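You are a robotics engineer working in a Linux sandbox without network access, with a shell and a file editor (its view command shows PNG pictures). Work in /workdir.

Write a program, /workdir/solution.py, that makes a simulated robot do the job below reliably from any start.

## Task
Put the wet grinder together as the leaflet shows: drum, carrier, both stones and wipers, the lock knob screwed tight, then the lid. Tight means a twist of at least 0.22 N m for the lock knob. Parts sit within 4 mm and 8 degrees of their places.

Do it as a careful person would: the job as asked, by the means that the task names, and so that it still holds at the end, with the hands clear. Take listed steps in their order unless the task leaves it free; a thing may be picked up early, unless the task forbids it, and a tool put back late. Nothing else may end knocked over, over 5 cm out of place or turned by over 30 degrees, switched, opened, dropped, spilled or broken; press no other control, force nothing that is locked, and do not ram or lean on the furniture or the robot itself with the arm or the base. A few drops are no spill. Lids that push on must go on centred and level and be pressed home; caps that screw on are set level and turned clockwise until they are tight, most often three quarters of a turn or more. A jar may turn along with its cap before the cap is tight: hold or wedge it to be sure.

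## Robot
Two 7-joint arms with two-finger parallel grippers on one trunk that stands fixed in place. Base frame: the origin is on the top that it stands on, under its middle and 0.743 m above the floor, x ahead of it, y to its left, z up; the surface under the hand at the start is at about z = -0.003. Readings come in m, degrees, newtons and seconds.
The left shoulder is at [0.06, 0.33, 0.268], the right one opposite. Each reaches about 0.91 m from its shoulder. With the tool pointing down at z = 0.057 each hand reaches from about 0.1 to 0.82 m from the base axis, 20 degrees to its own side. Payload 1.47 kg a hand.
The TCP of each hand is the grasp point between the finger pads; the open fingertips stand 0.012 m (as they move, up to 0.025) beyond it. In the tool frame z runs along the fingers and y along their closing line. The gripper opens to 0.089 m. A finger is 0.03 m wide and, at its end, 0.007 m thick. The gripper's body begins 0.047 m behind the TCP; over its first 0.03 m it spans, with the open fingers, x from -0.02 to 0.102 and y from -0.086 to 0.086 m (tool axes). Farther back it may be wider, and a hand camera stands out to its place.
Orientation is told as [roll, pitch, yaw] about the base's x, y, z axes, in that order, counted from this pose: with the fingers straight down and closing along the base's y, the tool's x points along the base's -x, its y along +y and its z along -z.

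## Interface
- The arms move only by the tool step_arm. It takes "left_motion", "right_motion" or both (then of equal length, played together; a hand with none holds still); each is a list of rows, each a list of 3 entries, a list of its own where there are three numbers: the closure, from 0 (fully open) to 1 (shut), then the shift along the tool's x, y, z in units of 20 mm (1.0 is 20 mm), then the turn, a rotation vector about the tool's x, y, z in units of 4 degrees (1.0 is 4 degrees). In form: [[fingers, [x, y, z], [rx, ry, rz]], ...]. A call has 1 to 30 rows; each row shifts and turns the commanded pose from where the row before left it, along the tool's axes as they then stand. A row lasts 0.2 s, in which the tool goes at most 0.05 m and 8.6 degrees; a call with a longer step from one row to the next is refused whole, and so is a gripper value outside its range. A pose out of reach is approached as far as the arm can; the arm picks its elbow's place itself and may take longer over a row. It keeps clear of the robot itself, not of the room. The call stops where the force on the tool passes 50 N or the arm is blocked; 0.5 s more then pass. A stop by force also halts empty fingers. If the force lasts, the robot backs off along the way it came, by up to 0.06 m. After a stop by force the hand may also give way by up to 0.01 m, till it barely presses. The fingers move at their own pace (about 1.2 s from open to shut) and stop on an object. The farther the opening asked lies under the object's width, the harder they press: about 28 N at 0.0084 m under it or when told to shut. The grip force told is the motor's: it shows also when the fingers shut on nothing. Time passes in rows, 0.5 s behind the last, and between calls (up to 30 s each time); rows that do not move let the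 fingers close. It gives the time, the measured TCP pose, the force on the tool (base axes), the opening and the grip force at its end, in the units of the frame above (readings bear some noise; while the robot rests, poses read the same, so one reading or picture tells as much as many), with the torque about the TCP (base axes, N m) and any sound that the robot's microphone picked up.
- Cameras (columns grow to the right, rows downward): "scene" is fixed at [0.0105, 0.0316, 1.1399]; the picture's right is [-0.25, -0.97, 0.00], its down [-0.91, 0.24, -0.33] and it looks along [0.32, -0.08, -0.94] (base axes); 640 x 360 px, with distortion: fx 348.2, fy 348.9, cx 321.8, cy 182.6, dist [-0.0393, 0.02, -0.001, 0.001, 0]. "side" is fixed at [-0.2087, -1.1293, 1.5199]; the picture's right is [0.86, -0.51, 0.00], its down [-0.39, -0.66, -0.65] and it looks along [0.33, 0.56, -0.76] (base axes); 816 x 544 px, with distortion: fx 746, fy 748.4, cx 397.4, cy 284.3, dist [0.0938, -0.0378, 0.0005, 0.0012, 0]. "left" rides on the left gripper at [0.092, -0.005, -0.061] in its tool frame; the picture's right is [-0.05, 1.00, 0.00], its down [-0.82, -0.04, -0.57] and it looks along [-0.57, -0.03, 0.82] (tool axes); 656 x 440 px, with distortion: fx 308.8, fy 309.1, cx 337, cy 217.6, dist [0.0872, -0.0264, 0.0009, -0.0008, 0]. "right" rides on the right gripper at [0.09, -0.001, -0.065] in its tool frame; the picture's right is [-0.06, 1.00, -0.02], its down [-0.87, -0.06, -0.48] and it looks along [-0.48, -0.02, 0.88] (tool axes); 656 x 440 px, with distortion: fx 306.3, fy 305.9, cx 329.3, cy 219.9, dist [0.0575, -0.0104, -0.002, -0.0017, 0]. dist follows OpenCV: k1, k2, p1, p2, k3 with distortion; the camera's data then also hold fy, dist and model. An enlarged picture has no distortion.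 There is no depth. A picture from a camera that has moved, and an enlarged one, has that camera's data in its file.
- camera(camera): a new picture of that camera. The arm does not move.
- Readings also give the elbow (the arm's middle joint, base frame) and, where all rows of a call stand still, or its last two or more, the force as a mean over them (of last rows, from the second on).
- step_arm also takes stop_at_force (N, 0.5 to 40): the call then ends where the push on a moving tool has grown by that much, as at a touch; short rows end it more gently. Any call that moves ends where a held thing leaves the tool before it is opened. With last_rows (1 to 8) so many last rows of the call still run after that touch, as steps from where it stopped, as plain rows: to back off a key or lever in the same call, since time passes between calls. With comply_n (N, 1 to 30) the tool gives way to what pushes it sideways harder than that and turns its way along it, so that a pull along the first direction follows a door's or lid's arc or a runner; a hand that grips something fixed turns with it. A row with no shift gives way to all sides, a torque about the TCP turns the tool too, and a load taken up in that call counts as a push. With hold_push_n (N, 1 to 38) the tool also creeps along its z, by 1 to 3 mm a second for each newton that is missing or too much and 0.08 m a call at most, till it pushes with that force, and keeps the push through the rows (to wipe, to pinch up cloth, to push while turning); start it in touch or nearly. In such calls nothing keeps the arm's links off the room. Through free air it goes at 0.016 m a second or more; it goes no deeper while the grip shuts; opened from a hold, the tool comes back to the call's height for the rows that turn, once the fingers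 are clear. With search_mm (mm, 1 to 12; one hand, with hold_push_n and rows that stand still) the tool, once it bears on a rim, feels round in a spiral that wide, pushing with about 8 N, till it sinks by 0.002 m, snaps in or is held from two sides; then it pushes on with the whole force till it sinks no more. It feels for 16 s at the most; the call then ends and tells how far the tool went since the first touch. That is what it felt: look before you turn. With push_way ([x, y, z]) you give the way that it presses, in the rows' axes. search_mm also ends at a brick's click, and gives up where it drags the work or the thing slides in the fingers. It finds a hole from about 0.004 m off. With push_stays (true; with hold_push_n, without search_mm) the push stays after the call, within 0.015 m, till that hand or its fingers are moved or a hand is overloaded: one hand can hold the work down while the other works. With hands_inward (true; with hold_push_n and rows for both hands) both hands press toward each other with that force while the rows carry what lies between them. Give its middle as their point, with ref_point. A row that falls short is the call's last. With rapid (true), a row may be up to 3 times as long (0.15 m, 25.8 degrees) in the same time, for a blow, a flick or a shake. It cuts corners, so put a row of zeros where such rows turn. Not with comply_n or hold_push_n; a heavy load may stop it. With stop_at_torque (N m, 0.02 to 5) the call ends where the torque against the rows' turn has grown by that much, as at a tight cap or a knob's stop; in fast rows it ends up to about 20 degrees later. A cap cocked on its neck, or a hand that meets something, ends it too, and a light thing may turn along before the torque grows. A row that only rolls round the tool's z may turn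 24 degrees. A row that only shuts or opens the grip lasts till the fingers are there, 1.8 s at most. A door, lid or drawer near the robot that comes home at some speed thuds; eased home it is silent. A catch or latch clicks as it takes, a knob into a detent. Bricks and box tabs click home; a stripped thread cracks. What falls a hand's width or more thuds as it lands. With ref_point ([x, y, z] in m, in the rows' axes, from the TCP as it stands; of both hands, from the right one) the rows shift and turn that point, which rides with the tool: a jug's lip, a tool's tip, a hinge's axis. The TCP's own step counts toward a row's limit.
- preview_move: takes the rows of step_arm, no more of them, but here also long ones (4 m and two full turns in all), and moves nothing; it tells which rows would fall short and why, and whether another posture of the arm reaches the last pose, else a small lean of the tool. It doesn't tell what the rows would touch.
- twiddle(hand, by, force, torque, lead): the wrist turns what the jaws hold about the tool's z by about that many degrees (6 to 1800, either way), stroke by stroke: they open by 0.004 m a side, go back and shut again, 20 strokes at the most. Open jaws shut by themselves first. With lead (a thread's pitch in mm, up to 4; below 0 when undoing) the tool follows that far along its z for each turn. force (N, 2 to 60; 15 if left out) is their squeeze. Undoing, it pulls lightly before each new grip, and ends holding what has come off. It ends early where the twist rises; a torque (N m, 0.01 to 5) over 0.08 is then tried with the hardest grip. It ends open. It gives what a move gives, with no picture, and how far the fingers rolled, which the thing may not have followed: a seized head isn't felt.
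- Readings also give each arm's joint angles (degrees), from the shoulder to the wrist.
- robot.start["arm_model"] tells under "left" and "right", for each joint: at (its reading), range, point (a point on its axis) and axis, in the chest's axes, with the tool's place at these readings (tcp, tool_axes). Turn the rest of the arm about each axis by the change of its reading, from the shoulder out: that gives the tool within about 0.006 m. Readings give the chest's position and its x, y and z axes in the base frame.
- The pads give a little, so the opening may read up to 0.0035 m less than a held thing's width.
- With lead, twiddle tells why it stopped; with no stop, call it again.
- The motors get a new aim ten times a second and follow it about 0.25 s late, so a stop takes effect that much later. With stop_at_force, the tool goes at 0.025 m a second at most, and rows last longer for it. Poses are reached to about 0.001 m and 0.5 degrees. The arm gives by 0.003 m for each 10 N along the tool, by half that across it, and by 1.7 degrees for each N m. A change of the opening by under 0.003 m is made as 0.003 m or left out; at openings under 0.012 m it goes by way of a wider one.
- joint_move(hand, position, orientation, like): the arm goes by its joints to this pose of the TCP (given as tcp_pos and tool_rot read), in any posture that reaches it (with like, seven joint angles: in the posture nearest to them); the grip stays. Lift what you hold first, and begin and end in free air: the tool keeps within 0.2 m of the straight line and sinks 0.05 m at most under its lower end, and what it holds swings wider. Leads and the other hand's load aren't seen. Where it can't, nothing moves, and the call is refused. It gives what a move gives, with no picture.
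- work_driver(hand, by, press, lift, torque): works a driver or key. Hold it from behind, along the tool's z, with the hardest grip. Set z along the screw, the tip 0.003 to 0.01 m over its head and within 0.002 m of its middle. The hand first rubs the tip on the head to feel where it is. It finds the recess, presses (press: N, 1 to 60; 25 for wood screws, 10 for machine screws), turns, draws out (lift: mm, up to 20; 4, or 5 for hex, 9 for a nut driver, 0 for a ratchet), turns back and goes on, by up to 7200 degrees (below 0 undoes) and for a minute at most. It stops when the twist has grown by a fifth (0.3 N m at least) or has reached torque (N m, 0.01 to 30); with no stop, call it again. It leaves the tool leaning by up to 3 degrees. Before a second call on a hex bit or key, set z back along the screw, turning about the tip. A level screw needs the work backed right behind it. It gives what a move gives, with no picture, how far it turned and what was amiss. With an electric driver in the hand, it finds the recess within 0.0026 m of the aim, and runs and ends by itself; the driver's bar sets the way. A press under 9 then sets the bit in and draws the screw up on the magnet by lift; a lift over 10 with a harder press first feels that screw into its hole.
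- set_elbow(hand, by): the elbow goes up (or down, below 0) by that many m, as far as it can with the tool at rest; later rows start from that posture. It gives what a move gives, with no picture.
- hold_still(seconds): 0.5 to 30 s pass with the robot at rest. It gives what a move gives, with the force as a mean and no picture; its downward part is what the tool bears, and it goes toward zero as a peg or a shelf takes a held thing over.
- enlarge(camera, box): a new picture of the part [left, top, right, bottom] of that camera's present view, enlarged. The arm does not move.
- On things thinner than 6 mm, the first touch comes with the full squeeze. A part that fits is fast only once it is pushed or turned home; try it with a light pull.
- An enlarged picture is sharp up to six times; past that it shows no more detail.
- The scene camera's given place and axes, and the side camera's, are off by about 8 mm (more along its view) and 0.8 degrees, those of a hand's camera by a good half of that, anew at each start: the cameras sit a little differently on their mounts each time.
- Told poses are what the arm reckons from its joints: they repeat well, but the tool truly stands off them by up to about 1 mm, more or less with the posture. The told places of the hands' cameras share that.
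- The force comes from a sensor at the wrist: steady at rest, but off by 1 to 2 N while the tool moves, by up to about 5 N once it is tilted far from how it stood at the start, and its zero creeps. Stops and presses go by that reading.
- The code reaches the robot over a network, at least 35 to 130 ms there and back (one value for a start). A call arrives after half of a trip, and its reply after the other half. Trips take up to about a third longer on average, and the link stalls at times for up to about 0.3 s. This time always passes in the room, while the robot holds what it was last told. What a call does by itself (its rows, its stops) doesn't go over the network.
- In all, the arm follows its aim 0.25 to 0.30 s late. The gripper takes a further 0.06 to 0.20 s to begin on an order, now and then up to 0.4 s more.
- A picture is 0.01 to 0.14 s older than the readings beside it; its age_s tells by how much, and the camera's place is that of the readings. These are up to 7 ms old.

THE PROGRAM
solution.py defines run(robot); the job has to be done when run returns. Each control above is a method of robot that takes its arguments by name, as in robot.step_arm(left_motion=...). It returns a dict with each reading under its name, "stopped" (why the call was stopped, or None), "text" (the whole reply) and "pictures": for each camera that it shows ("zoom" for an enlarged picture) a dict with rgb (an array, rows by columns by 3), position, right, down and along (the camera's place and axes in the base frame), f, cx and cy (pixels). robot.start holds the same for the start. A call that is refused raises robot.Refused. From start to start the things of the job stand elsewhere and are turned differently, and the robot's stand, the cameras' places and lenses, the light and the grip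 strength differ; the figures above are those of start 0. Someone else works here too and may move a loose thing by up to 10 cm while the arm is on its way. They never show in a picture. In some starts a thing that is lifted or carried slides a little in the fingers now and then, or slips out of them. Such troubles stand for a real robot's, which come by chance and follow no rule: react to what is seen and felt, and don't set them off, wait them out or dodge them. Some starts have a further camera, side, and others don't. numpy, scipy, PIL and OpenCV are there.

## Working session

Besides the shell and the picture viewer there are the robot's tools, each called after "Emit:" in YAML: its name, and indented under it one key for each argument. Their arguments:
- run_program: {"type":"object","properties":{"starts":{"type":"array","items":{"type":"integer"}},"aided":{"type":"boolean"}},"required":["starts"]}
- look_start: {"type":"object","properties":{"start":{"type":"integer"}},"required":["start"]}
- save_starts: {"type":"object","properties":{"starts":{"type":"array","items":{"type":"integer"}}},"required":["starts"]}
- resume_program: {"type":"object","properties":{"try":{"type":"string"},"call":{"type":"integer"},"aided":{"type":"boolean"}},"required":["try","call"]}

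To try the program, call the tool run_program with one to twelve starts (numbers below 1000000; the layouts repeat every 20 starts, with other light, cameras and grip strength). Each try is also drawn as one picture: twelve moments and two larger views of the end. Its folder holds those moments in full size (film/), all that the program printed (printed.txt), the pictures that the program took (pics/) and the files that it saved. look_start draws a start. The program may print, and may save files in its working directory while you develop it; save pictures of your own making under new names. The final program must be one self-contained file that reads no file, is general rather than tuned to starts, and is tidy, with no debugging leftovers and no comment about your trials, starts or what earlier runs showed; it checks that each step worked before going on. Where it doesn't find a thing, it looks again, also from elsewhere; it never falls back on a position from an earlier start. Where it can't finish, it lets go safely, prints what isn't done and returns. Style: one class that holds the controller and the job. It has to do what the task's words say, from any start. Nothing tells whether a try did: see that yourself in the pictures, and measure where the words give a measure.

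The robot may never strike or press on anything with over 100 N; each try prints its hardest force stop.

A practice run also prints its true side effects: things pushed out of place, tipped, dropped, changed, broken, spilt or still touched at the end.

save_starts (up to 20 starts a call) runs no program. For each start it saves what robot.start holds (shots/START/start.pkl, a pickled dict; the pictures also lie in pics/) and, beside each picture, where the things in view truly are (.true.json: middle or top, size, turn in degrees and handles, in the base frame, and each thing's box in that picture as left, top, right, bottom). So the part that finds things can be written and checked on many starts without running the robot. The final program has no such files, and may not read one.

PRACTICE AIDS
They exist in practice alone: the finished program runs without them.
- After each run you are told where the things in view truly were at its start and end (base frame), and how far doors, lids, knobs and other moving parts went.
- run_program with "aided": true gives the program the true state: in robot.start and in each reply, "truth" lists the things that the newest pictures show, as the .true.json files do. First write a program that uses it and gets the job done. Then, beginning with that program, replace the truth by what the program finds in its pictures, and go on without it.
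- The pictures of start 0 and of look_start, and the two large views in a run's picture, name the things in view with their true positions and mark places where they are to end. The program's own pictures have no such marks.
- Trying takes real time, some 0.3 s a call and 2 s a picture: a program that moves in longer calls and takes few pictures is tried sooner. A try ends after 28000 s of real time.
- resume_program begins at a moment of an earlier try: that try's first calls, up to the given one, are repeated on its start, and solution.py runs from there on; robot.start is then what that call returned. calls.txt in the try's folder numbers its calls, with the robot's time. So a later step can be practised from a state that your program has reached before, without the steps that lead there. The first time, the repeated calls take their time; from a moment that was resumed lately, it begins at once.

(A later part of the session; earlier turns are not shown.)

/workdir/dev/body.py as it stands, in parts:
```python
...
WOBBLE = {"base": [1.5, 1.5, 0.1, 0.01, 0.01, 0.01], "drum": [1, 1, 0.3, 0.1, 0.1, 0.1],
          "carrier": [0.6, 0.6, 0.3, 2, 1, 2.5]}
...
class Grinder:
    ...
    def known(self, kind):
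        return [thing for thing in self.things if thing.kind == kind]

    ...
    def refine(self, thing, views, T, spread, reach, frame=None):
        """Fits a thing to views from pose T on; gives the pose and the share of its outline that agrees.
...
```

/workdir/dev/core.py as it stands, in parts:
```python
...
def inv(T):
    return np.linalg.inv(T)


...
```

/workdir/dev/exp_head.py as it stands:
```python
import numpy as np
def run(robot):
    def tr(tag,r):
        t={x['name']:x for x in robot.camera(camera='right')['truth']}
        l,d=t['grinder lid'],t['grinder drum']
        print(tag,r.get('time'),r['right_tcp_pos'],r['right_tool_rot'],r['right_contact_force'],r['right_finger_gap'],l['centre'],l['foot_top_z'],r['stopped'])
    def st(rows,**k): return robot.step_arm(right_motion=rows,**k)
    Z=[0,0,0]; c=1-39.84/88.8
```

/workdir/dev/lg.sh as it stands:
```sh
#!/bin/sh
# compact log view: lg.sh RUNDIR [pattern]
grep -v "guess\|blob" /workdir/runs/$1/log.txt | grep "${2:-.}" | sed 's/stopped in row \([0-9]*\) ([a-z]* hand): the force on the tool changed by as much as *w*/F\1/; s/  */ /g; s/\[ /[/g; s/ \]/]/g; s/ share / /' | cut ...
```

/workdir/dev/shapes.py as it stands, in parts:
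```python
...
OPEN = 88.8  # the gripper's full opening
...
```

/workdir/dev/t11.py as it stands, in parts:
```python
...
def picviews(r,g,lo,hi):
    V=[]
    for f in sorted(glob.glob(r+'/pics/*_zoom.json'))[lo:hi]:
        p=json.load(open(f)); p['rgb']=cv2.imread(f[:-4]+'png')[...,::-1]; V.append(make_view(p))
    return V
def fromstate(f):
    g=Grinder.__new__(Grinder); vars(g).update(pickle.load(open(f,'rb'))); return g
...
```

Emit:
run_program:
  starts: [212,213,214,215,216,217,218,219,227,232,225,231]

```text
start 212: the program ran to its end; ended at 861 s after 341 calls; force stops 0; side effects: none; picture: runs/036_start212/film.png
truly, at the start (base frame, m): wet grinder base middle [0.364, -0.136, 0.094], turned -80.0 degrees; grinder drum middle [0.391, 0.154, 0.052], turned -93.0 degrees; roller carrier middle [0.252, -0.433, 0.037], turned -84.0 degrees; roller stone middle [0.097, 0.085, 0.031], turned -179.0 degrees; roller stone middle [0.112, -0.008, 0.031], turned 6.0 degrees; batter wiper middle [0.099, 0.232, 0.052], turned 100.0 degrees; batter wiper middle [0.099, 0.162, 0.052], turned 94.0 degrees; grinder lid middle [0.464, -0.475, 0.017], turned -76.0 degrees; lock knob middle [0.326, -0.574, 0.003], turned -85.0 degrees; wet grinder leaflet middle [0.704, -0.435, 0.124], turned -83.0 degrees
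truly, at the end (base frame, m): wet grinder base middle [0.364, -0.136, 0.094], turned -80.0 degrees; grinder drum middle [0.299, -0.147, 0.136], turned -148.0 degrees; roller carrier middle [0.3, -0.147, 0.137], turned -79.0 degrees; roller stone middle [0.311, -0.199, 0.114], turned -79.0 degrees; roller stone middle [0.29, -0.096, 0.114], turned 100.0 degrees; batter wiper middle [0.366, -0.134, 0.14], turned -79.0 degrees; batter wiper middle [0.234, -0.161, 0.14], turned 101.0 degrees; grinder lid middle [0.301, -0.147, 0.217], turned -95.0 degrees; lock knob middle [0.299, -0.147, 0.196], turned -154.0 degrees
The grinder is assembled.

start 213: the program ran to its end; ended at 885 s after 321 calls; force stops 0; side effects: none; picture: runs/036_start213/film.png
truly, at the start (base frame, m): wet grinder base middle [0.387, -0.196, 0.089], turned -98.0 degrees; grinder drum middle [0.441, 0.078, 0.049], turned -91.0 degrees; roller carrier middle [0.367, -0.452, 0.035], turned -77.0 degrees; roller stone middle [0.24, 0.075, 0.028], turned -159.0 degrees; roller stone middle [0.261, -0.014, 0.028], turned -159.0 degrees; batter wiper middle [0.179, 0.203, 0.049], turned 110.0 degrees; batter wiper middle [0.203, 0.14, 0.049], turned 111.0 degrees; grinder lid middle [0.554, -0.51, 0.016], turned -91.0 degrees; lock knob middle [0.28, -0.601, 0.003], turned -68.0 degrees; roller holder middle [0.225, 0.082, 0.011], turned -69.0 degrees
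truly, at the end (base frame, m): wet grinder base middle [0.385, -0.196, 0.089], turned -98.0 degrees; grinder drum middle [0.323, -0.187, 0.129], turned 145.0 degrees; roller carrier middle [0.323, -0.188, 0.13], turned -99.0 degrees; roller stone middle [0.315, -0.238, 0.108], turned 81.0 degrees; roller stone middle [0.331, -0.142, 0.108], turned -99.0 degrees; batter wiper middle [0.258, -0.178, 0.133], turned -99.0 degrees; batter wiper middle [0.386, -0.198, 0.133], turned -99.0 degrees; grinder lid middle [0.323, -0.188, 0.207], turned -96.0 degrees; lock knob middle [0.322, -0.188, 0.187], turned -40.0 degrees
The grinder is assembled.

start 214: the program ran to its end; ended at 1335 s after 542 calls; force stops 0; side effects: none; picture: runs/036_start214/film.png
truly, at the start (base frame, m): wet grinder base middle [0.394, 0.084, 0.083], turned -79.0 degrees; grinder drum middle [0.475, 0.372, 0.047], turned -103.0 degrees; roller carrier middle [0.269, -0.183, 0.034], turned -76.0 degrees; roller stone middle [0.294, 0.358, 0.028], turned -166.0 degrees; roller stone middle [0.313, 0.279, 0.028], turned -170.0 degrees; batter wiper middle [0.267, 0.47, 0.046], turned 104.0 degrees; batter wiper middle [0.278, 0.423, 0.046], turned 104.0 degrees; grinder lid middle [0.481, -0.183, 0.016], turned -70.0 degrees; lock knob middle [0.418, -0.35, 0.004], turned -94.0 degrees; roller holder middle [0.291, 0.369, 0.012], turned -76.0 degrees; wet grinder leaflet middle [0.732, -0.19, 0.133], turned -80.0 degrees
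truly, at the end (base frame, m): wet grinder base middle [0.394, 0.084, 0.083], turned -79.0 degrees; grinder drum middle [0.338, 0.072, 0.119], turned 154.0 degrees; roller carrier middle [0.338, 0.073, 0.12], turned -79.0 degrees; roller stone middle [0.329, 0.119, 0.1], turned 101.0 degrees; roller stone middle [0.346, 0.03, 0.1], turned 101.0 degrees; batter wiper middle [0.28, 0.062, 0.122], turned 102.0 degrees; batter wiper middle [0.396, 0.085, 0.122], turned 101.0 degrees; grinder lid middle [0.338, 0.073, 0.189], turned -87.0 degrees; lock knob middle [0.337, 0.073, 0.172], turned -172.0 degrees; roller holder middle [0.291, 0.368, 0.012], turned -76.0 degrees
Trying again: the carrier slipped out of the fingers
Trying again: stopped in row 12 (right hand): the held thing left the tool; the commanded pose is now the measured one
The grinder is assembled.

start 215: the program ran to its end; ended at 1335 s after 513 calls; force stops 0; side effects: none; picture: runs/036_start215/film.png
truly, at the start (base frame, m): wet grinder base middle [0.456, -0.056, 0.082], turned -123.0 degrees; grinder drum middle [0.565, 0.253, 0.045], turned -111.0 degrees; roller carrier middle [0.29, -0.277, 0.032], turned -105.0 degrees; roller stone middle [0.363, 0.273, 0.026], turned 172.0 degrees; roller stone middle [0.367, 0.189, 0.026], turned -180.0 degrees; batter wiper middle [0.363, 0.406, 0.045], turned 104.0 degrees; batter wiper middle [0.356, 0.355, 0.045], turned 95.0 degrees; grinder lid middle [0.461, -0.415, 0.014], turned -92.0 degrees; lock knob middle [0.251, -0.392, 0.002], turned -95.0 degrees; roller holder middle [0.363, 0.285, 0.01], turned -93.0 degrees; wet grinder leaflet middle [0.71, -0.42, 0.132], turned -95.0 degrees
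truly, at the end (base frame, m): wet grinder base middle [0.456, -0.056, 0.082], turned -123.0 degrees; grinder drum middle [0.408, -0.023, 0.119], turned 95.0 degrees; roller carrier middle [0.408, -0.023, 0.12], turned -123.0 degrees; roller stone middle [0.384, -0.06, 0.1], turned 57.0 degrees; roller stone middle [0.432, 0.015, 0.1], turned 57.0 degrees; batter wiper middle [0.458, -0.056, 0.123], turned 56.0 degrees; batter wiper middle [0.358, 0.01, 0.123], turned 57.0 degrees; grinder lid middle [0.407, -0.024, 0.191], turned -101.0 degrees; lock knob middle [0.407, -0.023, 0.173], turned -37.0 degrees
Trying again: stopped in row 6 (left hand): the held thing left the tool; the commanded pose is now the measured one
Trying again: stopped in row 5 (left hand): the held thing left the tool; the commanded pose is now the measured one
The grinder is assembled.

start 216: the program ran to its end; ended at 848 s after 326 calls; force stops 0; side effects: none; picture: runs/036_start216/film.png
truly, at the start (base frame, m): wet grinder base middle [0.428, 0.042, 0.085], turned -87.0 degrees; grinder drum middle [0.556, 0.284, 0.048], turned -106.0 degrees; roller carrier middle [0.305, -0.201, 0.035], turned -84.0 degrees; roller stone middle [0.262, 0.331, 0.029], turned -162.0 degrees; roller stone middle [0.286, 0.251, 0.029], turned -149.0 degrees; batter wiper middle [0.187, 0.443, 0.048], turned 108.0 degrees; batter wiper middle [0.194, 0.402, 0.048], turned 103.0 degrees; grinder lid middle [0.487, -0.255, 0.017], turned -69.0 degrees; lock knob middle [0.307, -0.354, 0.005], turned -84.0 degrees; wet grinder leaflet middle [0.719, -0.194, 0.119], turned -87.0 degrees; roller holder middle [0.245, 0.336, 0.013], turned -64.0 degrees
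truly, at the end (base frame, m): wet grinder base middle [0.428, 0.042, 0.085], turned -87.0 degrees; grinder drum middle [0.371, 0.039, 0.122], turned 100.0 degrees; roller carrier middle [0.37, 0.039, 0.123], turned -87.0 degrees; roller stone middle [0.368, 0.086, 0.103], turned 93.0 degrees; roller stone middle [0.373, -0.008, 0.103], turned 93.0 degrees; batter wiper middle [0.311, 0.036, 0.125], turned 93.0 degrees; batter wiper middle [0.429, 0.043, 0.125], turned 93.0 degrees; grinder lid middle [0.37, 0.039, 0.194], turned 25.0 degrees; lock knob middle [0.37, 0.039, 0.176], turned -159.0 degrees; roller holder middle [0.244, 0.336, 0.013], turned -64.0 degrees
The grinder is assembled.

start 217: the program ran to its end; ended at 1445 s after 614 calls; force stops 0; side effects: none; picture: runs/036_start217/film.png
truly, at the start (base frame, m): wet grinder base middle [0.466, 0.095, 0.092], turned -114.0 degrees; grinder drum middle [0.566, 0.344, 0.052], turned -109.0 degrees; roller carrier middle [0.191, -0.121, 0.038], turned -101.0 degrees; roller stone middle [0.361, 0.431, 0.031], turned 165.0 degrees; roller stone middle [0.338, 0.344, 0.031], turned 165.0 degrees; batter wiper middle [0.394, 0.554, 0.052], turned 75.0 degrees; batter wiper middle [0.385, 0.519, 0.052], turned 69.0 degrees; grinder lid middle [0.419, -0.206, 0.019], turned -108.0 degrees; lock knob middle [0.129, -0.231, 0.006], turned -97.0 degrees; roller holder middle [0.364, 0.443, 0.014], turned -105.0 degrees; wet grinder leaflet middle [0.617, -0.321, 0.123], turned -103.0 degrees
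truly, at the end (base frame, m): wet grinder base middle [0.466, 0.095, 0.092], turned -114.0 degrees; grinder drum middle [0.408, 0.121, 0.132], turned -47.0 degrees; roller carrier middle [0.409, 0.121, 0.133], turned 66.0 degrees; roller stone middle [0.429, 0.165, 0.111], turned -114.0 degrees; roller stone middle [0.389, 0.075, 0.111], turned 66.0 degrees; batter wiper middle [0.467, 0.095, 0.136], turned 65.0 degrees; batter wiper middle [0.35, 0.147, 0.136], turned 66.0 degrees; grinder lid middle [0.419, -0.206, 0.019], turned -108.0 degrees; lock knob middle [-0.175, -0.272, 0.01], turned 92.0 degrees; roller holder middle [0.364, 0.443, 0.014], turned -105.0 degrees
Trying again: stopped in row 9 (left hand): the held thing left the tool; the commanded pose is now the measured one
Trying again: the knob could not be taken where it lay
Giving up: not found: knob
Not fitted: knob, lid

start 218: the program ran to its end; ended at 1025 s after 418 calls; force stops 0; side effects: none; picture: runs/036_start218/film.png
truly, at the start (base frame, m): wet grinder base middle [0.345, 0.106, 0.091], turned -105.0 degrees; grinder drum middle [0.517, 0.29, 0.052], turned -98.0 degrees; roller carrier middle [0.22, -0.13, 0.037], turned -111.0 degrees; roller stone middle [0.299, 0.425, 0.03], turned 172.0 degrees; roller stone middle [0.287, 0.335, 0.031], turned -12.0 degrees; batter wiper middle [0.316, 0.551, 0.051], turned 82.0 degrees; batter wiper middle [0.307, 0.512, 0.051], turned 82.0 degrees; grinder lid middle [0.384, -0.268, 0.018], turned -114.0 degrees; lock knob middle [0.098, -0.209, 0.005], turned -142.0 degrees; roller holder middle [0.301, 0.437, 0.013], turned -98.0 degrees
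truly, at the end (base frame, m): wet grinder base middle [0.345, 0.107, 0.091], turned -105.0 degrees; grinder drum middle [0.284, 0.122, 0.132], turned -38.0 degrees; roller carrier middle [0.284, 0.123, 0.133], turned 73.0 degrees; roller stone middle [0.298, 0.17, 0.111], turned 74.0 degrees; roller stone middle [0.269, 0.076, 0.111], turned -106.0 degrees; batter wiper middle [0.222, 0.142, 0.135], turned 73.0 degrees; batter wiper middle [0.345, 0.104, 0.135], turned 72.0 degrees; grinder lid middle [0.284, 0.123, 0.209], turned -67.0 degrees; lock knob middle [0.284, 0.123, 0.19], turned -83.0 degrees; roller holder middle [0.301, 0.438, 0.013], turned -98.0 degrees
Trying again: stopped in row 6 (left hand): the held thing left the tool; the commanded pose is now the measured one
The grinder is assembled.

start 219: the program ran to its end; ended at 1035 s after 401 calls; force stops 0; side effects: none; picture: runs/036_start219/film.png
truly, at the start (base frame, m): wet grinder base middle [0.417, -0.237, 0.088], turned -88.0 degrees; grinder drum middle [0.445, -0.013, 0.052], turned -83.0 degrees; roller carrier middle [0.182, -0.492, 0.039], turned -117.0 degrees; roller stone middle [0.141, -0.081, 0.033], turned -21.0 degrees; roller stone middle [0.11, -0.157, 0.033], turned 158.0 degrees; batter wiper middle [0.184, 0.026, 0.052], turned 68.0 degrees; batter wiper middle [0.166, -0.019, 0.052], turned -114.0 degrees; grinder lid middle [0.401, -0.609, 0.022], turned -125.0 degrees; lock knob middle [0.217, -0.597, 0.01], turned -116.0 degrees; roller holder middle [0.145, -0.071, 0.017], turned -112.0 degrees
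truly, at the end (base frame, m): wet grinder base middle [0.417, -0.237, 0.088], turned -88.0 degrees; grinder drum middle [0.361, -0.238, 0.125], turned 9.0 degrees; roller carrier middle [0.361, -0.239, 0.125], turned -88.0 degrees; roller stone middle [0.363, -0.284, 0.105], turned 92.0 degrees; roller stone middle [0.36, -0.196, 0.105], turned 92.0 degrees; batter wiper middle [0.303, -0.241, 0.128], turned -88.0 degrees; batter wiper middle [0.419, -0.237, 0.128], turned 92.0 degrees; grinder lid middle [0.361, -0.238, 0.195], turned -123.0 degrees; lock knob middle [0.36, -0.239, 0.177], turned -100.0 degrees
Trying again: the drum slipped out of the fingers
The grinder is assembled.

start 227: the program ran to its end; ended at 970 s after 324 calls; force stops 0; side effects: none; picture: runs/036_start227/film.png
truly, at the start (base frame, m): wet grinder base middle [0.424, -0.251, 0.093], turned -92.0 degrees; grinder drum middle [0.425, 0.011, 0.052], turned -101.0 degrees; roller carrier middle [0.39, -0.489, 0.038], turned -61.0 degrees; roller stone middle [0.178, 0.037, 0.031], turned -169.0 degrees; roller stone middle [0.195, -0.053, 0.032], turned -172.0 degrees; batter wiper middle [0.141, 0.14, 0.052], turned 103.0 degrees; batter wiper middle [0.164, 0.11, 0.052], turned -82.0 degrees; grinder lid middle [0.582, -0.545, 0.019], turned -82.0 degrees; lock knob middle [0.386, -0.665, 0.005], turned -73.0 degrees; roller holder middle [0.176, 0.049, 0.013], turned -79.0 degrees
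truly, at the end (base frame, m): wet grinder base middle [0.424, -0.251, 0.093], turned -92.0 degrees; grinder drum middle [0.362, -0.249, 0.133], turned 5.0 degrees; roller carrier middle [0.36, -0.249, 0.134], turned -91.0 degrees; roller stone middle [0.359, -0.299, 0.112], turned -91.0 degrees; roller stone middle [0.361, -0.2, 0.112], turned -91.0 degrees; batter wiper middle [0.295, -0.248, 0.137], turned -92.0 degrees; batter wiper middle [0.426, -0.251, 0.137], turned -92.0 degrees; grinder lid middle [0.361, -0.248, 0.211], turned 98.0 degrees; lock knob middle [0.361, -0.249, 0.192], turned -4.0 degrees
The grinder is assembled.

start 232: the program ran to its end; ended at 2217 s after 874 calls; force stops 0; side effects: none; picture: runs/036_start232/film.png
truly, at the start (base frame, m): wet grinder base middle [0.364, -0.136, 0.094], turned -80.0 degrees; grinder drum middle [0.391, 0.154, 0.052], turned -93.0 degrees; roller carrier middle [0.252, -0.433, 0.037], turned -84.0 degrees; roller stone middle [0.097, 0.085, 0.031], turned -179.0 degrees; roller stone middle [0.112, -0.008, 0.031], turned 6.0 degrees; batter wiper middle [0.099, 0.232, 0.052], turned 100.0 degrees; batter wiper middle [0.099, 0.162, 0.052], turned 94.0 degrees; grinder lid middle [0.464, -0.475, 0.017], turned -76.0 degrees; lock knob middle [0.326, -0.574, 0.003], turned -85.0 degrees; wet grinder leaflet middle [0.704, -0.435, 0.124], turned -83.0 degrees
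truly, at the end (base frame, m): wet grinder base middle [0.364, -0.136, 0.094], turned -80.0 degrees; grinder drum middle [0.299, -0.147, 0.136], turned -148.0 degrees; roller carrier middle [0.3, -0.146, 0.137], turned -79.0 degrees; roller stone middle [0.31, -0.196, 0.114], turned -79.0 degrees; roller stone middle [0.29, -0.096, 0.114], turned 101.0 degrees; batter wiper middle [0.233, -0.159, 0.14], turned -79.0 degrees; batter wiper middle [0.366, -0.133, 0.14], turned -79.0 degrees; grinder lid middle [0.299, -0.147, 0.217], turned -34.0 degrees; lock knob middle [0.299, -0.147, 0.196], turned -154.0 degrees
Trying again: the wiper slipped out of the fingers
Trying again: the wiper is no longer where it was
Trying again: stopped in row 23 (right hand): the held thing left the tool; the commanded pose is now the measured one
Trying again: the fingers missed the wiper
Trying again: stopped in row 19 (left hand): the held thing left the tool; the commanded pose is now the measured one
Trying again: the lid slipped out of the fingers
The grinder is assembled.

start 225: the program ran to its end; ended at 1010 s after 386 calls; force stops 1, the hardest at 50 N; side effects: none; picture: runs/036_start225/film.png
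truly, at the start (base frame, m): wet grinder base middle [0.442, 0.048, 0.088], turned -65.0 degrees; grinder drum middle [0.387, 0.36, 0.05], turned -61.0 degrees; roller carrier middle [0.322, -0.233, 0.037], turned -65.0 degrees; roller stone middle [0.204, 0.249, 0.031], turned -168.0 degrees; roller stone middle [0.229, 0.167, 0.031], turned -172.0 degrees; batter wiper middle [0.18, 0.365, 0.05], turned 102.0 degrees; batter wiper middle [0.185, 0.333, 0.05], turned 89.0 degrees; grinder lid middle [0.522, -0.202, 0.019], turned -86.0 degrees; lock knob middle [0.411, -0.334, 0.007], turned -72.0 degrees; roller holder middle [0.202, 0.26, 0.015], turned -78.0 degrees
truly, at the end (base frame, m): wet grinder base middle [0.441, 0.046, 0.088], turned -64.0 degrees; grinder drum middle [0.389, 0.02, 0.125], turned -133.0 degrees; roller carrier middle [0.388, 0.019, 0.126], turned -64.0 degrees; roller stone middle [0.368, 0.058, 0.106], turned 116.0 degrees; roller stone middle [0.409, -0.025, 0.106], turned 116.0 degrees; batter wiper middle [0.334, -0.007, 0.129], turned -64.0 degrees; batter wiper middle [0.443, 0.045, 0.129], turned -64.0 degrees; grinder lid middle [0.39, 0.021, 0.198], turned -179.0 degrees; lock knob middle [0.388, 0.02, 0.179], turned 67.0 degrees
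Trying again: the wiper slipped out of the fingers
The grinder is assembled.

start 231: the program ran to its end; ended at 1165 s after 454 calls; force stops 0; side effects: none; picture: runs/036_start231/film.png
truly, at the start (base frame, m): wet grinder base middle [0.43, 0.012, 0.095], turned -90.0 degrees; grinder drum middle [0.539, 0.278, 0.056], turned -90.0 degrees; roller carrier middle [0.269, -0.214, 0.042], turned -91.0 degrees; roller stone middle [0.383, 0.288, 0.036], turned 179.0 degrees; roller stone middle [0.382, 0.2, 0.036], turned 179.0 degrees; batter wiper middle [0.4, 0.396, 0.056], turned 73.0 degrees; batter wiper middle [0.385, 0.36, 0.056], turned 89.0 degrees; grinder lid middle [0.425, -0.357, 0.024], turned -93.0 degrees; lock knob middle [0.186, -0.332, 0.011], turned -89.0 degrees; roller holder middle [0.384, 0.3, 0.019], turned -91.0 degrees; wet grinder leaflet middle [0.655, -0.402, 0.135], turned -103.0 degrees
truly, at the end (base frame, m): wet grinder base middle [0.43, 0.01, 0.095], turned -89.0 degrees; grinder drum middle [0.368, 0.01, 0.134], turned -33.0 degrees; roller carrier middle [0.368, 0.009, 0.135], turned -88.0 degrees; roller stone middle [0.37, -0.039, 0.114], turned 90.0 degrees; roller stone middle [0.367, 0.057, 0.114], turned 90.0 degrees; batter wiper middle [0.431, 0.011, 0.138], turned 92.0 degrees; batter wiper middle [0.306, 0.007, 0.138], turned 93.0 degrees; grinder lid middle [0.369, 0.01, 0.21], turned -61.0 degrees; lock knob middle [0.368, 0.009, 0.191], turned -85.0 degrees
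Trying again: stopped in row 15 (left hand): the held thing left the tool; the commanded pose is now the measured one
The grinder is assembled.
```

```bash
cd /workdir/dev
./lg.sh 036_start217 "" 170 | sed -n '/install knob/,$p' | head -12; ./lg.sh 036_start217 "knob" 170 | head -5; echo;  ./lg.sh 036_start225 "" 190 | grep -B7 -A8 "limit"; for r in 213 231 225; do ./lg.sh 036_start$r "measure base\|measure drum\|measure knob\|measure carrier"; done
```

```text
[258] == install knob try 1 cpu 35
[267] plan knob left rests 1.9307 33.2427 49.2427 [0.56 -82.33 0.03 285.61 -17.34 -4.84]
[270] v037 measure knob 1.00 [-1.1 1. 0.16 0. -0. 0.13]
[272] descended None [0.39 0.31 0.43] [49.2, 37.2, 30.6, 109.8, -0.4, 34.7, 98.0]
[274] grip 32.8 33.2427 28.3 [0.8, -0.2, 0.6]
[275] v038 hold knob 1.00 [-0.06 0.18 0.16 0.02 0.06 -0.06]
[276] lifted 32.8 [0.4, 0.3, 0.1] None
[277] set down knob -0.8541 0.0697 [0.47 -72.95 0.03 282.95 -17.54 -4.04]
[290] v039 found knob 0.96 [194.67 -122.15 -7.63 0.09 29.46]
[290] == install knob try 2 cpu 46
[293] plan knob left puts 0.0783 33.2427 49.2427 [0.47 -73.41 0.03 102.88 0. -0.]
[297] v040 measure knob 1.00 [-0.54 1.22 0.02 0. -0.01 0.2]
[85] v003 found knob 0.86 [129.97 -231.95 -7.3 1.39 23.28]
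[258] == install knob try 1 cpu 35
[267] plan knob left rests 1.9307 33.2427 49.2427 [0.56 -82.33 0.03 285.61 -17.34 -4.84]
[270] v037 measure knob 1.00 [-1.1 1. 0.16 0. -0. 0.13]
[275] v038 hold knob 1.00 [-0.06 0.18 0.16 0.02 0.06 -0.06]

[367] v050 measure lid 0.90 [0.08 0.03 -0.81 0.09 -0.1 -0.15]
[369] descended None [0.4 0.16 -0.09] [8.7, 17.8, 6.8, 126.1, -3.3, 36.5, -101.2]
[371] grip 22.7 23.4906 20.8 [0.0, 0.2, 0.2]
[372] v051 hold lid 0.87 [-0.13 0.04 0.39 0.1 0.03 0.04]
[373] lifted 22.7 [0.3, 0.2, -1.1] None
[376] v052 hold lid 0.77 [0.14 0.33 0.03 0.01 -0.01 0.02]
[377] v053 measure drum 0.61 [-0.61 -2.85 0.3 -0.04 0.02 -0.]
[379] STOP in row 15 (right hand): the force on the tool passed its limit at 50 N (the readings are from after the stop); the commanded pose is
[379] lowered lid 0.0 stopped in row 15 (right hand): the force on the tool passed its limit at 5 [0.11 -0.54 -1.52] [0.6, 0.0, -1.2] [-0.03, 0.09, -0.02]
[384] v054 measure lid 0.67 [1.45 0.27 -1.74 0.74 -1.24 0.19]
[386] real 1171.457 cpu 89.4459
[119] v009 measure drum 0.81 [-1.03 -0.66 -0.38 -0.11 0.05 0.08]
[139] v012 measure drum 0.81 [-1.21 -1.63 1.01 -0.19 0.01 -1.6]
[144] v013 measure carrier 0.91 [0.66 -0.18 0.44 -0.1 0.04 0.01]
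[168] v017 measure carrier 0.72 [-2. -1.06 0.17 -0.17 -0.01 -0.26]
[183] v021 measure carrier 0.72 [-2.27 -0.78 0.42 0.05 0.63 -0.8]
[210] v026 measure carrier 0.77 [-0.8 -2.33 -0.11 -0.55 -0.64 -0.39]
[239] v031 measure carrier 0.69 [-0.89 -2.19 0.32 -0.1 -0.18 -0.48]
[264] v036 measure carrier 0.43 [-1.98 -1.25 0.22 0.57 0.11 -0.36]
[276] v038 measure knob 1.00 [0.47 0.43 0.08 0. 0.01 -0.15]
[287] v041 measure base 0.88 [-1.75 -0.92 0.01 0. -0. 0.]
[298] v042 measure knob 1.00 [0.03 -0.27 1.96 -0.06 -0.01 -1.09]
[313] v046 measure drum 0.46 [-1.28 -1.16 0.83 -0.09 0.07 -0.]
[123] v009 measure drum 0.83 [-0.56 0.36 -0.24 0.02 -0.05 0.02]
[141] v012 measure drum 0.77 [-0.88 -1.85 0.35 0. -0.01 0.81]
[147] v013 measure carrier 0.93 [-0.4 0.26 -0.15 0.01 -0. 0.04]
[170] v017 measure carrier 0.73 [-0.55 -3.53 -0.1 0.04 0.05 -0.36]
[188] v021 measure carrier 0.76 [-0.4 -3.14 -0.06 -0.03 -0.04 -0.36]
[214] v026 measure carrier 0.72 [-1.12 -3.61 -0.1 -0.53 0.48 -0.29]
[240] v031 measure carrier 0.39 [-0.63 -1.65 -0.1 -0.54 -0.12 2.63]
[361] v046 measure carrier 0.86 [3.29 -2.57 0.7 0.01 -2.5 -1.07]
[378] v048 measure knob 1.00 [-0.23 -0.24 -0.19 -0.03 0.01 0.02]
[405] v051 measure knob 1.00 [-0.44 0.33 -0.03 0. -0. -0.46]
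[415] v054 measure base 0.59 [1.03 -0.73 0. 0. 0. 0.]
[420] v056 measure base 0.79 [0.25 -2.15 0.01 0. 0. 0.]
[430] v057 measure knob 1.00 [-0.04 -0.8 1.2 -0.12 -0.14 -0.64]
[445] v061 measure drum 0.64 [-0.46 -2.19 0.35 -0.06 -0. 0.]
[132] v010 measure drum 0.80 [-0.05 0.1 -0.94 -0.12 0.03 0.07]
[150] v013 measure drum 0.83 [0. -1.94 0.51 -0.02 -0.03 0.13]
[156] v014 measure carrier 0.87 [-0.21 -0.19 -0.63 -0.04 -0.01 0.01]
[188] v019 measure carrier 0.78 [-0.88 -3.34 -0.27 -0.03 -0. 0.07]
[204] v023 measure carrier 0.85 [-0.65 -3.09 -0.06 -0.05 -0.05 0.06]
[232] v028 measure carrier 0.84 [1.03 -4.79 0.28 -1.07 -0.63 0.6]
[259] v033 measure carrier 0.79 [-0.36 -4.86 0.55 -1.53 0.6 0.67]
[326] v043 measure carrier 0.92 [4.15 -1.76 0.16 0.45 -2.34 -0.2]
[341] v045 measure knob 1.00 [-0.16 0.11 -0.38 0.02 -0.02 0.05]
[351] v048 measure base 0.78 [0.01 -1.96 0. 0. -0. -0.]
[362] v049 measure knob 0.99 [-0.36 -1.73 1.15 0.13 -0.03 -0.94]
[377] v053 measure drum 0.61 [-0.61 -2.85 0.3 -0.04 0.02 -0.]
```

```bash
cd /workdir/dev; for r in 213 231 225; do ./lg.sh 036_start$r "" 170 | sed -n '/install drum/,/install stone/p' | grep "plan\|hold\|lowered\|searched\|measure"; done; for r in ../runs/03[06]_*; do echo $(basename $r) $(./lg.sh $(basename $r) "lowered drum" | cut -d' ' -f5-) '|' $(./lg.sh $(basename $r) "lowered carrier" | cut -d' ' -f5-) ; done | cut -c1-190
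```

```text
[115] plan drum right puts 0.5971 24.5081 40.5081 [0.56 47.01 0.08 312.06 0. -0.]
[119] v009 measure drum 0.81 [-1.03 -0.66 -0.38 -0.11 0.05 0.08]
[125] v010 hold drum 0.72 [-0.08 0.14 -0.3 -0. 0.01 -0.01]
[130] v011 hold drum 0.68 [-0.5 -0.01 -0.12 0.34 -1.67 -0.]
[134] lowered drum 0.0 F7[0.81 -0.58 2.17] [-0.2, -0.4, -12.2] [0.07, -0.02, 0.0]
[139] v012 measure drum 0.81 [-1.21 -1.63 1.01 -0.19 0.01 -1.6]
[141] plan carrier right puts 0.004 26.6151 42.6151 [0.33 -21.75 0.09 214.98 0. -0.]
[144] v013 measure carrier 0.91 [0.66 -0.18 0.44 -0.1 0.04 0.01]
[150] v014 hold carrier 0.93 [-0.02 0.09 0. 0.01 0.01 0.09]
[154] v015 hold carrier 0.80 [0.1 -0.33 -0.07 0.12 0.06 0.07]
[157] lowered carrier 0.0 F17[0.96 -1.05 27.65] [-0.2, -0.5, -0.1] [0.04, 0.02, 0.0]
[159] v016 hold carrier 0.80 [-0.1 -0.12 0.07 0.01 -0. -0.07]
[162] lowered carrier 0.0 F17[0.26 -0.87 27.28] [-0.6, -0.3, -0.2] [0.05, 0.01, 0.0]
[163] STOP in row 2 (right hand): it sank and bears again, or is held from two sides; the commanded pose is now the measured one
[163] searched time: 371.8
[163] lowered carrier [-0.8 1.27 0.29] [-0.5, -0.2, 0.1]
[168] v017 measure carrier 0.72 [-2. -1.06 0.17 -0.17 -0.01 -0.26]
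[120] plan drum left puts 0.1559 23.8948 39.8948 [0.48 -6.19 0.08 96.23 -0. 0.]
[123] v009 measure drum 0.83 [-0.56 0.36 -0.24 0.02 -0.05 0.02]
[128] v010 hold drum 0.78 [-0.1 0.27 -0.15 0.04 -0.11 -0.03]
[132] v011 hold drum 0.69 [-0.04 0.32 -0.04 -0.07 -1.26 0.03]
[136] lowered drum 0.0 F6 [-0.24 0.55 2.18] [2.2, -1.7, -9.5] [-0.13, 0.03, -0.02]
[141] v012 measure drum 0.77 [-0.88 -1.85 0.35 0. -0.01 0.81]
[144] plan carrier right puts 0.1723 25.9491 41.9491 [0.24 28.98 0.1 150.26 -0. 0.]
[147] v013 measure carrier 0.93 [-0.4 0.26 -0.15 0.01 -0. 0.04]
[152] v014 hold carrier 0.95 [0.04 0.24 0.18 0.02 0.08 -0.03]
[156] v015 hold carrier 0.84 [0.08 -0.28 11.97 0.2 0.49 -0.03]
[159] lowered carrier 0.0 F22[-0.51 -0.43 13.64] [-0.6, -0.2, 0.0] [0.0, -0.04, 0.0]
[161] v016 hold carrier 0.84 [-0.09 -0.07 0.09 -0.07 -0.05 -0.01]
[164] lowered carrier 0.0 F23[0.02 0.04 13.65] [-0.8, 0.1, 0.8] [-0.05, -0.04, 0.01]
[165] STOP in row 2 (right hand): it sank and bears again, or is held from two sides; the commanded pose is now the measured one
[165] searched time: 364.4
[165] lowered carrier [-3. 0.46 -0.15] [-0.1, 1.1, 0.0]
[170] v017 measure carrier 0.73 [-0.55 -3.53 -0.1 0.04 0.05 -0.36]
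[128] plan drum left puts 0.0499 22.8697 38.8697 [0.33 5.15 0.08 175.34 -0. 0.]
[132] v010 measure drum 0.80 [-0.05 0.1 -0.94 -0.12 0.03 0.07]
[137] v011 hold drum 0.75 [-0.21 -0.24 -0.43 0.02 0.01 0.02]
[141] v012 hold drum 0.78 [0.61 0.13 2.88 -0.25 0.3 -0.08]
[145] lowered drum 0.0 F4 [-0.77 -1.09 -0.58] [0.4, -1.0, -10.2] [-0.07, 0.02, 0.01]
[150] v013 measure drum 0.83 [0. -1.94 0.51 -0.02 -0.03 0.13]
[153] plan carrier right puts 0.215 24.8359 40.8359 [0.28 20.29 0.09 184.58 -0. 0.]
[156] v014 measure carrier 0.87 [-0.21 -0.19 -0.63 -0.04 -0.01 0.01]
[161] v015 hold carrier 0.87 [-0.14 0.15 0.16 -0.02 0.07 -0.14]
[165] v016 hold carrier 0.83 [0.37 -0.5 4.51 -0.05 -0.04 -0.17]
[168] lowered carrier 0.0 F15[0.26 -0.44 25.31] [-0.2, 0.1, 0.7] [-0.04, 0.0, 0.0]
[170] v017 hold carrier 0.83 [-0.43 0.19 0.24 0.03 -0.12 -0.01]
[175] lowered carrier 0.0 F13[0.3 -0.23 28.88] [-0.2, -0.6, 0.8] [0.02, 0.06, 0.0]
[176] STOP in row 2 (right hand): it sank and bears again, or is held from two sides; the commanded pose is now the measured one
[176] searched time: 398.3
[177] lowered carrier [-1.24 1.06 16.3] [-0.4, -0.4, 0.5]
[179] v018 hold carrier 0.80 [0.05 0.23 3.99 -0.12 -0.01 -0.01]
[182] lowered carrier 0.0 F15[0.47 -0.61 24.69] [-0.4, 0.1, 0.5] [-0.06, -0.02, -0.01]
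[183] STOP in row 2 (right hand): it sank and bears again, or is held from two sides; the commanded pose is now the measured one
[183] searched time: 425.5
[183] lowered carrier [-2.26 2. -0.61] [-0.1, -0.5, 0.6]
[188] v019 measure carrier 0.78 [-0.88 -3.34 -0.27 -0.03 -0. 0.07]
030_start200 F3 [-0.44 0.21 0.66] [0.4, 0.4, -7.9] [-0.04, 0.1, 0.0] | F22[0.11 -0.47 6.86] [-0.2, -0.3, 0.9] [0.01, -0.01, 0.0] F26[0.49 0.25 0.18] [-0.3, -0.6, 1.1] [0.03, -0.03, -0.01]
030_start201 F7 [-0.01 -0.13 1.71] [-0.2, 0.5, -8.2] [-0.07, 0.04, -0.01] | F29[0.43 -0.32 -0.3] [-0.8, -0.4, 0.2] [0.03, 0.1, 0.0]
030_start202 F5 [-0.55 -0.8 0.77] [-0.8, 1.0, -9.4] [-0.12, -0.11, 0.01] | F27[-0.01 0.14 -0.62] [-0.8, -0.5, 0.7] [0.0, -0.07, -0.01]
030_start203 F8 [1.18 -0.28 0.13] [0.5, 0.0, -8.1] [-0.02, 0.05, -0.04] | F29[0.04 0.41 0.08] [0.0, 0.5, 0.3] [-0.06, 0.04, 0.01]
030_start204 F9 [-0.09 -0.14 1.37] [0.1, -0.1, -12.0] [0.03, 0.03, -0.01] | F17[-0.41 0.36 27.42] [0.0, 0.1, -1.7] [-0.02, 0.0, -0.01] F17[0.04 0.07 27.71] [-0.3, 0.3, -1.7] [-0.05, -0.05, 0
030_start205 F4 [-0.1 0.17 1.1] [-0.3, 0.1, -8.4] [0.03, 0.03, -0.02] | F27[-0.4 -0.03 -0.14] [-0.5, -0.4, 0.3] [0.01, 0.0, -0.01]
030_start206 F3 [-0.29 0.52 1.21] [-0.2, 0.0, -9.0] [0.0, -0.03, 0.0] | F27[0.05 0.55 -0.94] [-0.1, -0.3, 0.5] [-0.01, 0.03, 0.0]
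030_start207 F8[0.22 0.37 2.68] [0.4, -0.5, -11.5] [-0.04, -0.04, 0.01] | F30[0.31 -0.23 0.74] [-0.5, -0.1, 0.4] [0.01, -0.06, 0.0]
030_start208 F9 [0.1 -0.1 0.66] [-0.5, 1.1, -7.5] [-0.1, 0.0, 0.01] | F30[-0.15 -0.51 0.77] [0.4, 0.5, 0.4] [-0.05, 0.1, 0.01]
030_start209 F9 [-0.27 -0.27 0.94] [0.1, -0.4, -12.5] [0.04, 0.03, 0.0] | F30[0.41 -0.02 0.19] [0.4, -0.4, -1.6] [0.03, 0.03, 0.01]
030_start210 F4 [0.53 0.01 0.16] [0.1, 0.0, -7.6] [0.01, 0.06, -0.01] | F14[-0.16 -0.38 23.75] [-0.7, 0.0, -1.5] [-0.01, -0.09, 0.02] F27[0.03 0.58 -0.65] [-1.1, 0.2, -0.1] [0.02, -0.05, 0.0
030_start211 F8 [-0.22 0.6 0.45] [-0.1, 0.3, -8.1] [-0.07, 0.04, -0.05] | F29[-0.67 -0.31 0.35] [-0.4, 0.1, -0.3] [-0.07, 0.01, 0.01]
036_start212 F12[0.06 -0.2 1.11] [-0.3, -0.3, -11.1] [0.04, -0.04, -0.02] | None [0.34 -0.19 -0.43] [-1.3, -0.7, 4.5] [-0.11, 0.09, 0.01]
036_start213 F7[0.81 -0.58 2.17] [-0.2, -0.4, -12.2] [0.07, -0.02, 0.0] | F17[0.96 -1.05 27.65] [-0.2, -0.5, -0.1] [0.04, 0.02, 0.0] F17[0.26 -0.87 27.28] [-0.6, -0.3, -0.2] [0.05, 0.01, 0.0
036_start214 F3 [-0.32 -0.04 1.28] [-0.7, 0.5, -8.2] [-0.06, -0.06, -0.02] | None [-0.17 0.66 -0.24] [-1.7, -2.2, 3.9] [0.06, -0.08, -0.01]
036_start215 F4 [0.03 -0.75 0.73] [0.5, -0.3, -8.6] [0.07, 0.0, 0.02] | F27[-0.09 -0.39 0.24] [-0.4, -0.1, 0.7] [0.02, 0.01, 0.0]
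036_start216 F4 [-0.07 -0.98 0.87] [-0.2, 0.5, -7.5] [-0.07, 0.02, -0.01] | None [0.63 -0.42 -0.3] [-1.3, -2.3, 3.8] [-0.01, 0.07, 0.01]
036_start217 F8 [0.18 1.95 1.37] [-0.3, 0.3, -10.9] [-0.04, -0.02, 0.0] | F30[0.55 -0.02 0.35] [-0.6, 0.5, 0.9] [-0.01, 0.01, 0.0]
036_start218 stopped in row 11 (left hand): the held thing left the tool; the commanded [-1.91 -3.69 57.49] [0.3, -0.1, 0.2] [0.03, 0.05, 0. | F30[0.14 -0.52 -0.07] [0.0, -0.3, 1.1] [0.07, 0
036_start219 F3[-0.28 0.45 0.6] [0.5, -0.6, -8.9] [0.07, 0.09, 0.0] | F25[0.23 -0.18 0.3] [0.5, -0.8, -0.3] [0.09, 0.14, -0.03]
036_start225 F4 [-0.77 -1.09 -0.58] [0.4, -1.0, -10.2] [-0.07, 0.02, 0.01] | F15[0.26 -0.44 25.31] [-0.2, 0.1, 0.7] [-0.04, 0.0, 0.0] F13[0.3 -0.23 28.88] [-0.2, -0.6, 0.8] [0.02, 0.06, 0.0]
036_start227 F9[-0.07 0.49 0.59] [0.0, 0.1, -11.6] [-0.03, 0.03, 0.0] | F30[-0.34 -0.34 0.36] [-0.2, 0.4, 0.3] [-0.07, 0.03, 0.0]
036_start231 F6 [-0.24 0.55 2.18] [2.2, -1.7, -9.5] [-0.13, 0.03, -0.02] | F22[-0.51 -0.43 13.64] [-0.6, -0.2, 0.0] [0.0, -0.04, 0.0] F23[0.02 0.04 13.65] [-0.8, 0.1, 0.8] [-0.05, -0.04, 0.0
036_start232 F12[0.48 -0.29 1.27] [0.2, 0.5, -10.3] [-0.07, 0.09, -0.02] | None [-0.22 -0.35 0.06] [-1.7, -0.9, 4.6] [-0.14, 0.15, 0.0]
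```

```bash
cd /workdir/dev; ./lg.sh 036_start217 "" 150 | sed -n '/install knob try 2/,$p' | grep -v "found lid" | head -30
```

```text
[290] == install knob try 2 cpu 46
[293] plan knob left puts 0.0783 33.2427 49.2427 [0.47 -73.41 0.03 102.88 0. -0.]
[297] v040 measure knob 1.00 [-0.54 1.22 0.02 0. -0.01 0.2]
[300] descended None [1.06 -0.4 -0.47] [63.0, 20.5, 10.2, 128.4, -6.7, 31.5, -71.8]
[302] grip 32.8 33.2427 27.8 [0.3, -0.2, 0.4]
[303] v041 hold knob 0.99 [0.31 -0.31 -0.23 -0.18 -0.05 0.04]
[304] lifted 32.8 [0.4, -0.2, 0.3] None
[306] SOUND thud
[306] STOP in row 9 (left hand): the held thing left the tool; the commanded pose is now the measured one
[306] MISHAP stopped in row 9 (left hand): the held thing left the tool; the commanded p
[323] v043 rejected knob 0.18 [222.24 -132.41 6.5 85.35 60.67]
[333] v044 rejected knob 0.37 [435.7 70.46 178.72 74.43 13.3]
[356] v045 rejected knob 0.00 [605.2 -298.62 107.96 0.91 16.93]
[365] v046 rejected knob 0.00 [578.2 -305.54 169.34 0.36 2.98]
[392] v047 rejected knob 0.00 [422.51 -198.06 29.64 1.43 35.9]
[400] v048 rejected knob 0.00 [571.34 10.58 3.29 57.66 32.63]
[406] v049 found knob 0.69 [600.25 86.92 116.31 132. -114.79]
[406] == install knob try 3 cpu 68
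[412] dragged [-0.71 -0.71 0.] [0.59 -22.45 0.15 172.45 0. 0.] [1.1, 1.5, 4.4]
[413] MISHAP the knob could not be taken where it lay
[433] v051 rejected knob 0.53 [618.42 111.27 92.04 72.47 -28.13]
[440] v052 rejected knob 0.00 [430.12 73.07 196.96 1.05 33.57]
[463] v053 rejected knob 0.00 [604.93 -298.39 109.5 1.26 16.11]
[471] v054 rejected knob 0.00 [596.13 -302.11 132.39 0.73 17.56]
[497] v055 rejected knob 0.00 [430.05 -193.51 32.87 95.64 -26.]
[505] v056 rejected knob 0.00 [594.85 84.33 12.66 96.6 -80.68]
[511] v057 rejected knob 0.56 [621.86 107.75 92.23 70.52 21.3]
[520] v058 rejected knob 0.00 [561. -5. 47.59 0. 45.]
[529] v059 rejected knob 0.49 [577.88 42.41 106.81 96.38 67.37]
[562] v060 rejected knob 0.00 [-110.76 -201.33 210.99 0.45 49.66]
```

```bash
cd /workdir/dev; cat > t16.py <<'E'
import off,json,re
from off import *
from t11 import picviews,fromstate
def vec(l): return np.array([float(x) for x in l.split('[')[2].split(']')[0].split()])
for R in sorted(glob.glob('../runs/03[06]_start*')):
    L=[l for l in open(R+'/log.txt') if 'guess' not in l]
    i=[k for k,l in enumerate(L) if 'install carrier' in l][0]; call=int(L[i][1:].split(']')[0])
    hand=[l for l in L[:i] if 'plan drum' in l][-1].split()[3]; ch=[l for l in L if 'plan carrier' in l][-1].split()[3]
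    n=sum('enlarge' in l for l in open(R+'/calls.txt').readlines()[:call])
    g=fromstate(R+'/state%04d.pkl'%call); v=picviews(R,g,n-1,n)[0]; v.hand=hand; v.gap=OPEN; v.tool=v.told@inv(g.mount[hand])
    b=g.known('base')[0]; T,s=g.refine(b,[v],b.pose,WOBBLE['base'],5)
    lc=[vec(l)[2] for l in L if 'lowered carrier' in l]
    print(R[-3:],hand[0],ch[0],'drum',vec(L[i-1])[:2],'shaft',(T-b.pose)[:2,3]*1000,'%.2f'%s,'later',vec([l for l in L if 'measure base' in l][-1])[:2] if any('measure base' in l for l in L) else '',np.round(lc))
E
python t16.py
```

```text
200 l r drum [-0.16 -0.54] shaft [ 0.05 -0.06] 0.72 later [-0.05  0.68] [7. 0.]
201 l r drum [ 1.13 -0.51] shaft [-0.67  0.65] 0.47 later [0.01 0.19] [-0.]
202 l r drum [-0.32 -0.23] shaft [0.24 0.46] 0.85 later [0.26 0.4 ] [-1.]
203 l l drum [-0.46 -0.52] shaft [-2.08  1.37] 0.58 later [ 0.3  -0.55] [0.]
204 l l drum [ 0.69 -0.39] shaft [-0.6   0.37] 0.70 later [-0.37  0.03] [27. 28.  1.]
205 l r drum [ 0.85 -0.77] shaft [0.43 0.05] 0.77 later [-0.1  0.2] [-0.]
206 l r drum [-0.25 -0.25] shaft [-1.77  0.25] 0.48 later [0.22 0.57] [-1.]
207 r r drum [-1.11  0.34] shaft [-0.09 -0.27] 0.77 later [0.23 0.02] [1.]
208 l r drum [0.06 0.09] shaft [0.69 0.  ] 0.87 later [0.26 0.08] [1.]
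209 l l drum [ 0.63 -0.65] shaft [-0.7   0.17] 0.75 later [0.02 0.12] [0.]
210 l r drum [ 0.49 -0.49] shaft [-0.17  0.1 ] 0.78 later [0.52 0.33] [24. -1.]
211 l r drum [-0.28  0.26] shaft [-0.02 -0.28] 0.71 later [0.42 0.32] [0.]
212 l r drum [ 0.21 -0.31] shaft [ 0.08 -0.02] 0.76 later [-0.24  0.6 ] [-0.]
213 r r drum [-1.21 -1.63] shaft [-1.46 -0.87] 0.74 later [-1.75 -0.92] [28. 27.  0.]
214 l r drum [ 0.88 -0.49] shaft [-0.28  0.24] 0.83 later [-0.45  0.33] [-0.]
215 l r drum [0.28 0.72] shaft [-0.7   0.11] 0.68 later [0.05 0.33] [0.]
216 l r drum [-0.19  0.15] shaft [0.47 0.59] 0.65 later [0.04 0.39] [-0.]
217 l l drum [-1.16  0.86] shaft [-0.2   0.21] 0.67 later  [0.]
218 l l drum [-0.08 -0.92] shaft [ 0.68 -0.08] 0.71 later [0.63 0.03] [-0.]
219 r r drum [0.27 0.24] shaft [-0.24 -0.11] 0.77 later [ 0.14 -0.11] [0.]
225 l r drum [ 0.   -1.94] shaft [-1.11  0.04] 0.59 later [ 0.01 -1.96] [25. 29. 16. 25. -1.]
227 r r drum [-0.08  0.03] shaft [-0.22 -0.  ] 0.74 later [0.47 0.1 ] [0.]
231 l r drum [-0.88 -1.85] shaft [-2.01 -0.94] 0.53 later [ 0.25 -2.15] [14. 14. -0.]
232 l r drum [-0.02 -0.74] shaft [0.78 0.03] 0.52 later [0.4  0.42] [0.]
```

```bash
cd /workdir/dev; (cat exp_head.py; cat <<'E'
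    tr('still',robot.hold_still(seconds=1))
    tr('press',st([[1,Z,Z]]*10,hold_push_n=24))
    tr('open',st([[c,Z,Z]]))
    tr('up',st([[c,[0,0,-.25],Z]]*6))
    tr('shut',st([[1,Z,Z]]))
    r=st([[1,Z,Z]]*25,hold_push_n=37); tr('push',r); print([(k,v) for k,v in r.items() if 'sound' in k or 'heard' in k])
    z=r['right_tcp_pos'][2]
    r=st([[1,[0,0,-.25],Z]]*2+[[c,Z,Z]]); tr('off',r)
    tr('down',st([[c,[0,0,(r['right_tcp_pos'][2]-.2326)/.02/8],Z]]*8))
    tr('shut',st([[1,Z,Z]]))
    for k in range(5): tr('pull',st([[1,[0,0,-.075],Z],[1,Z,Z],[1,Z,Z]]))
E
) > ../solution.py
```

```text
(no output)
```

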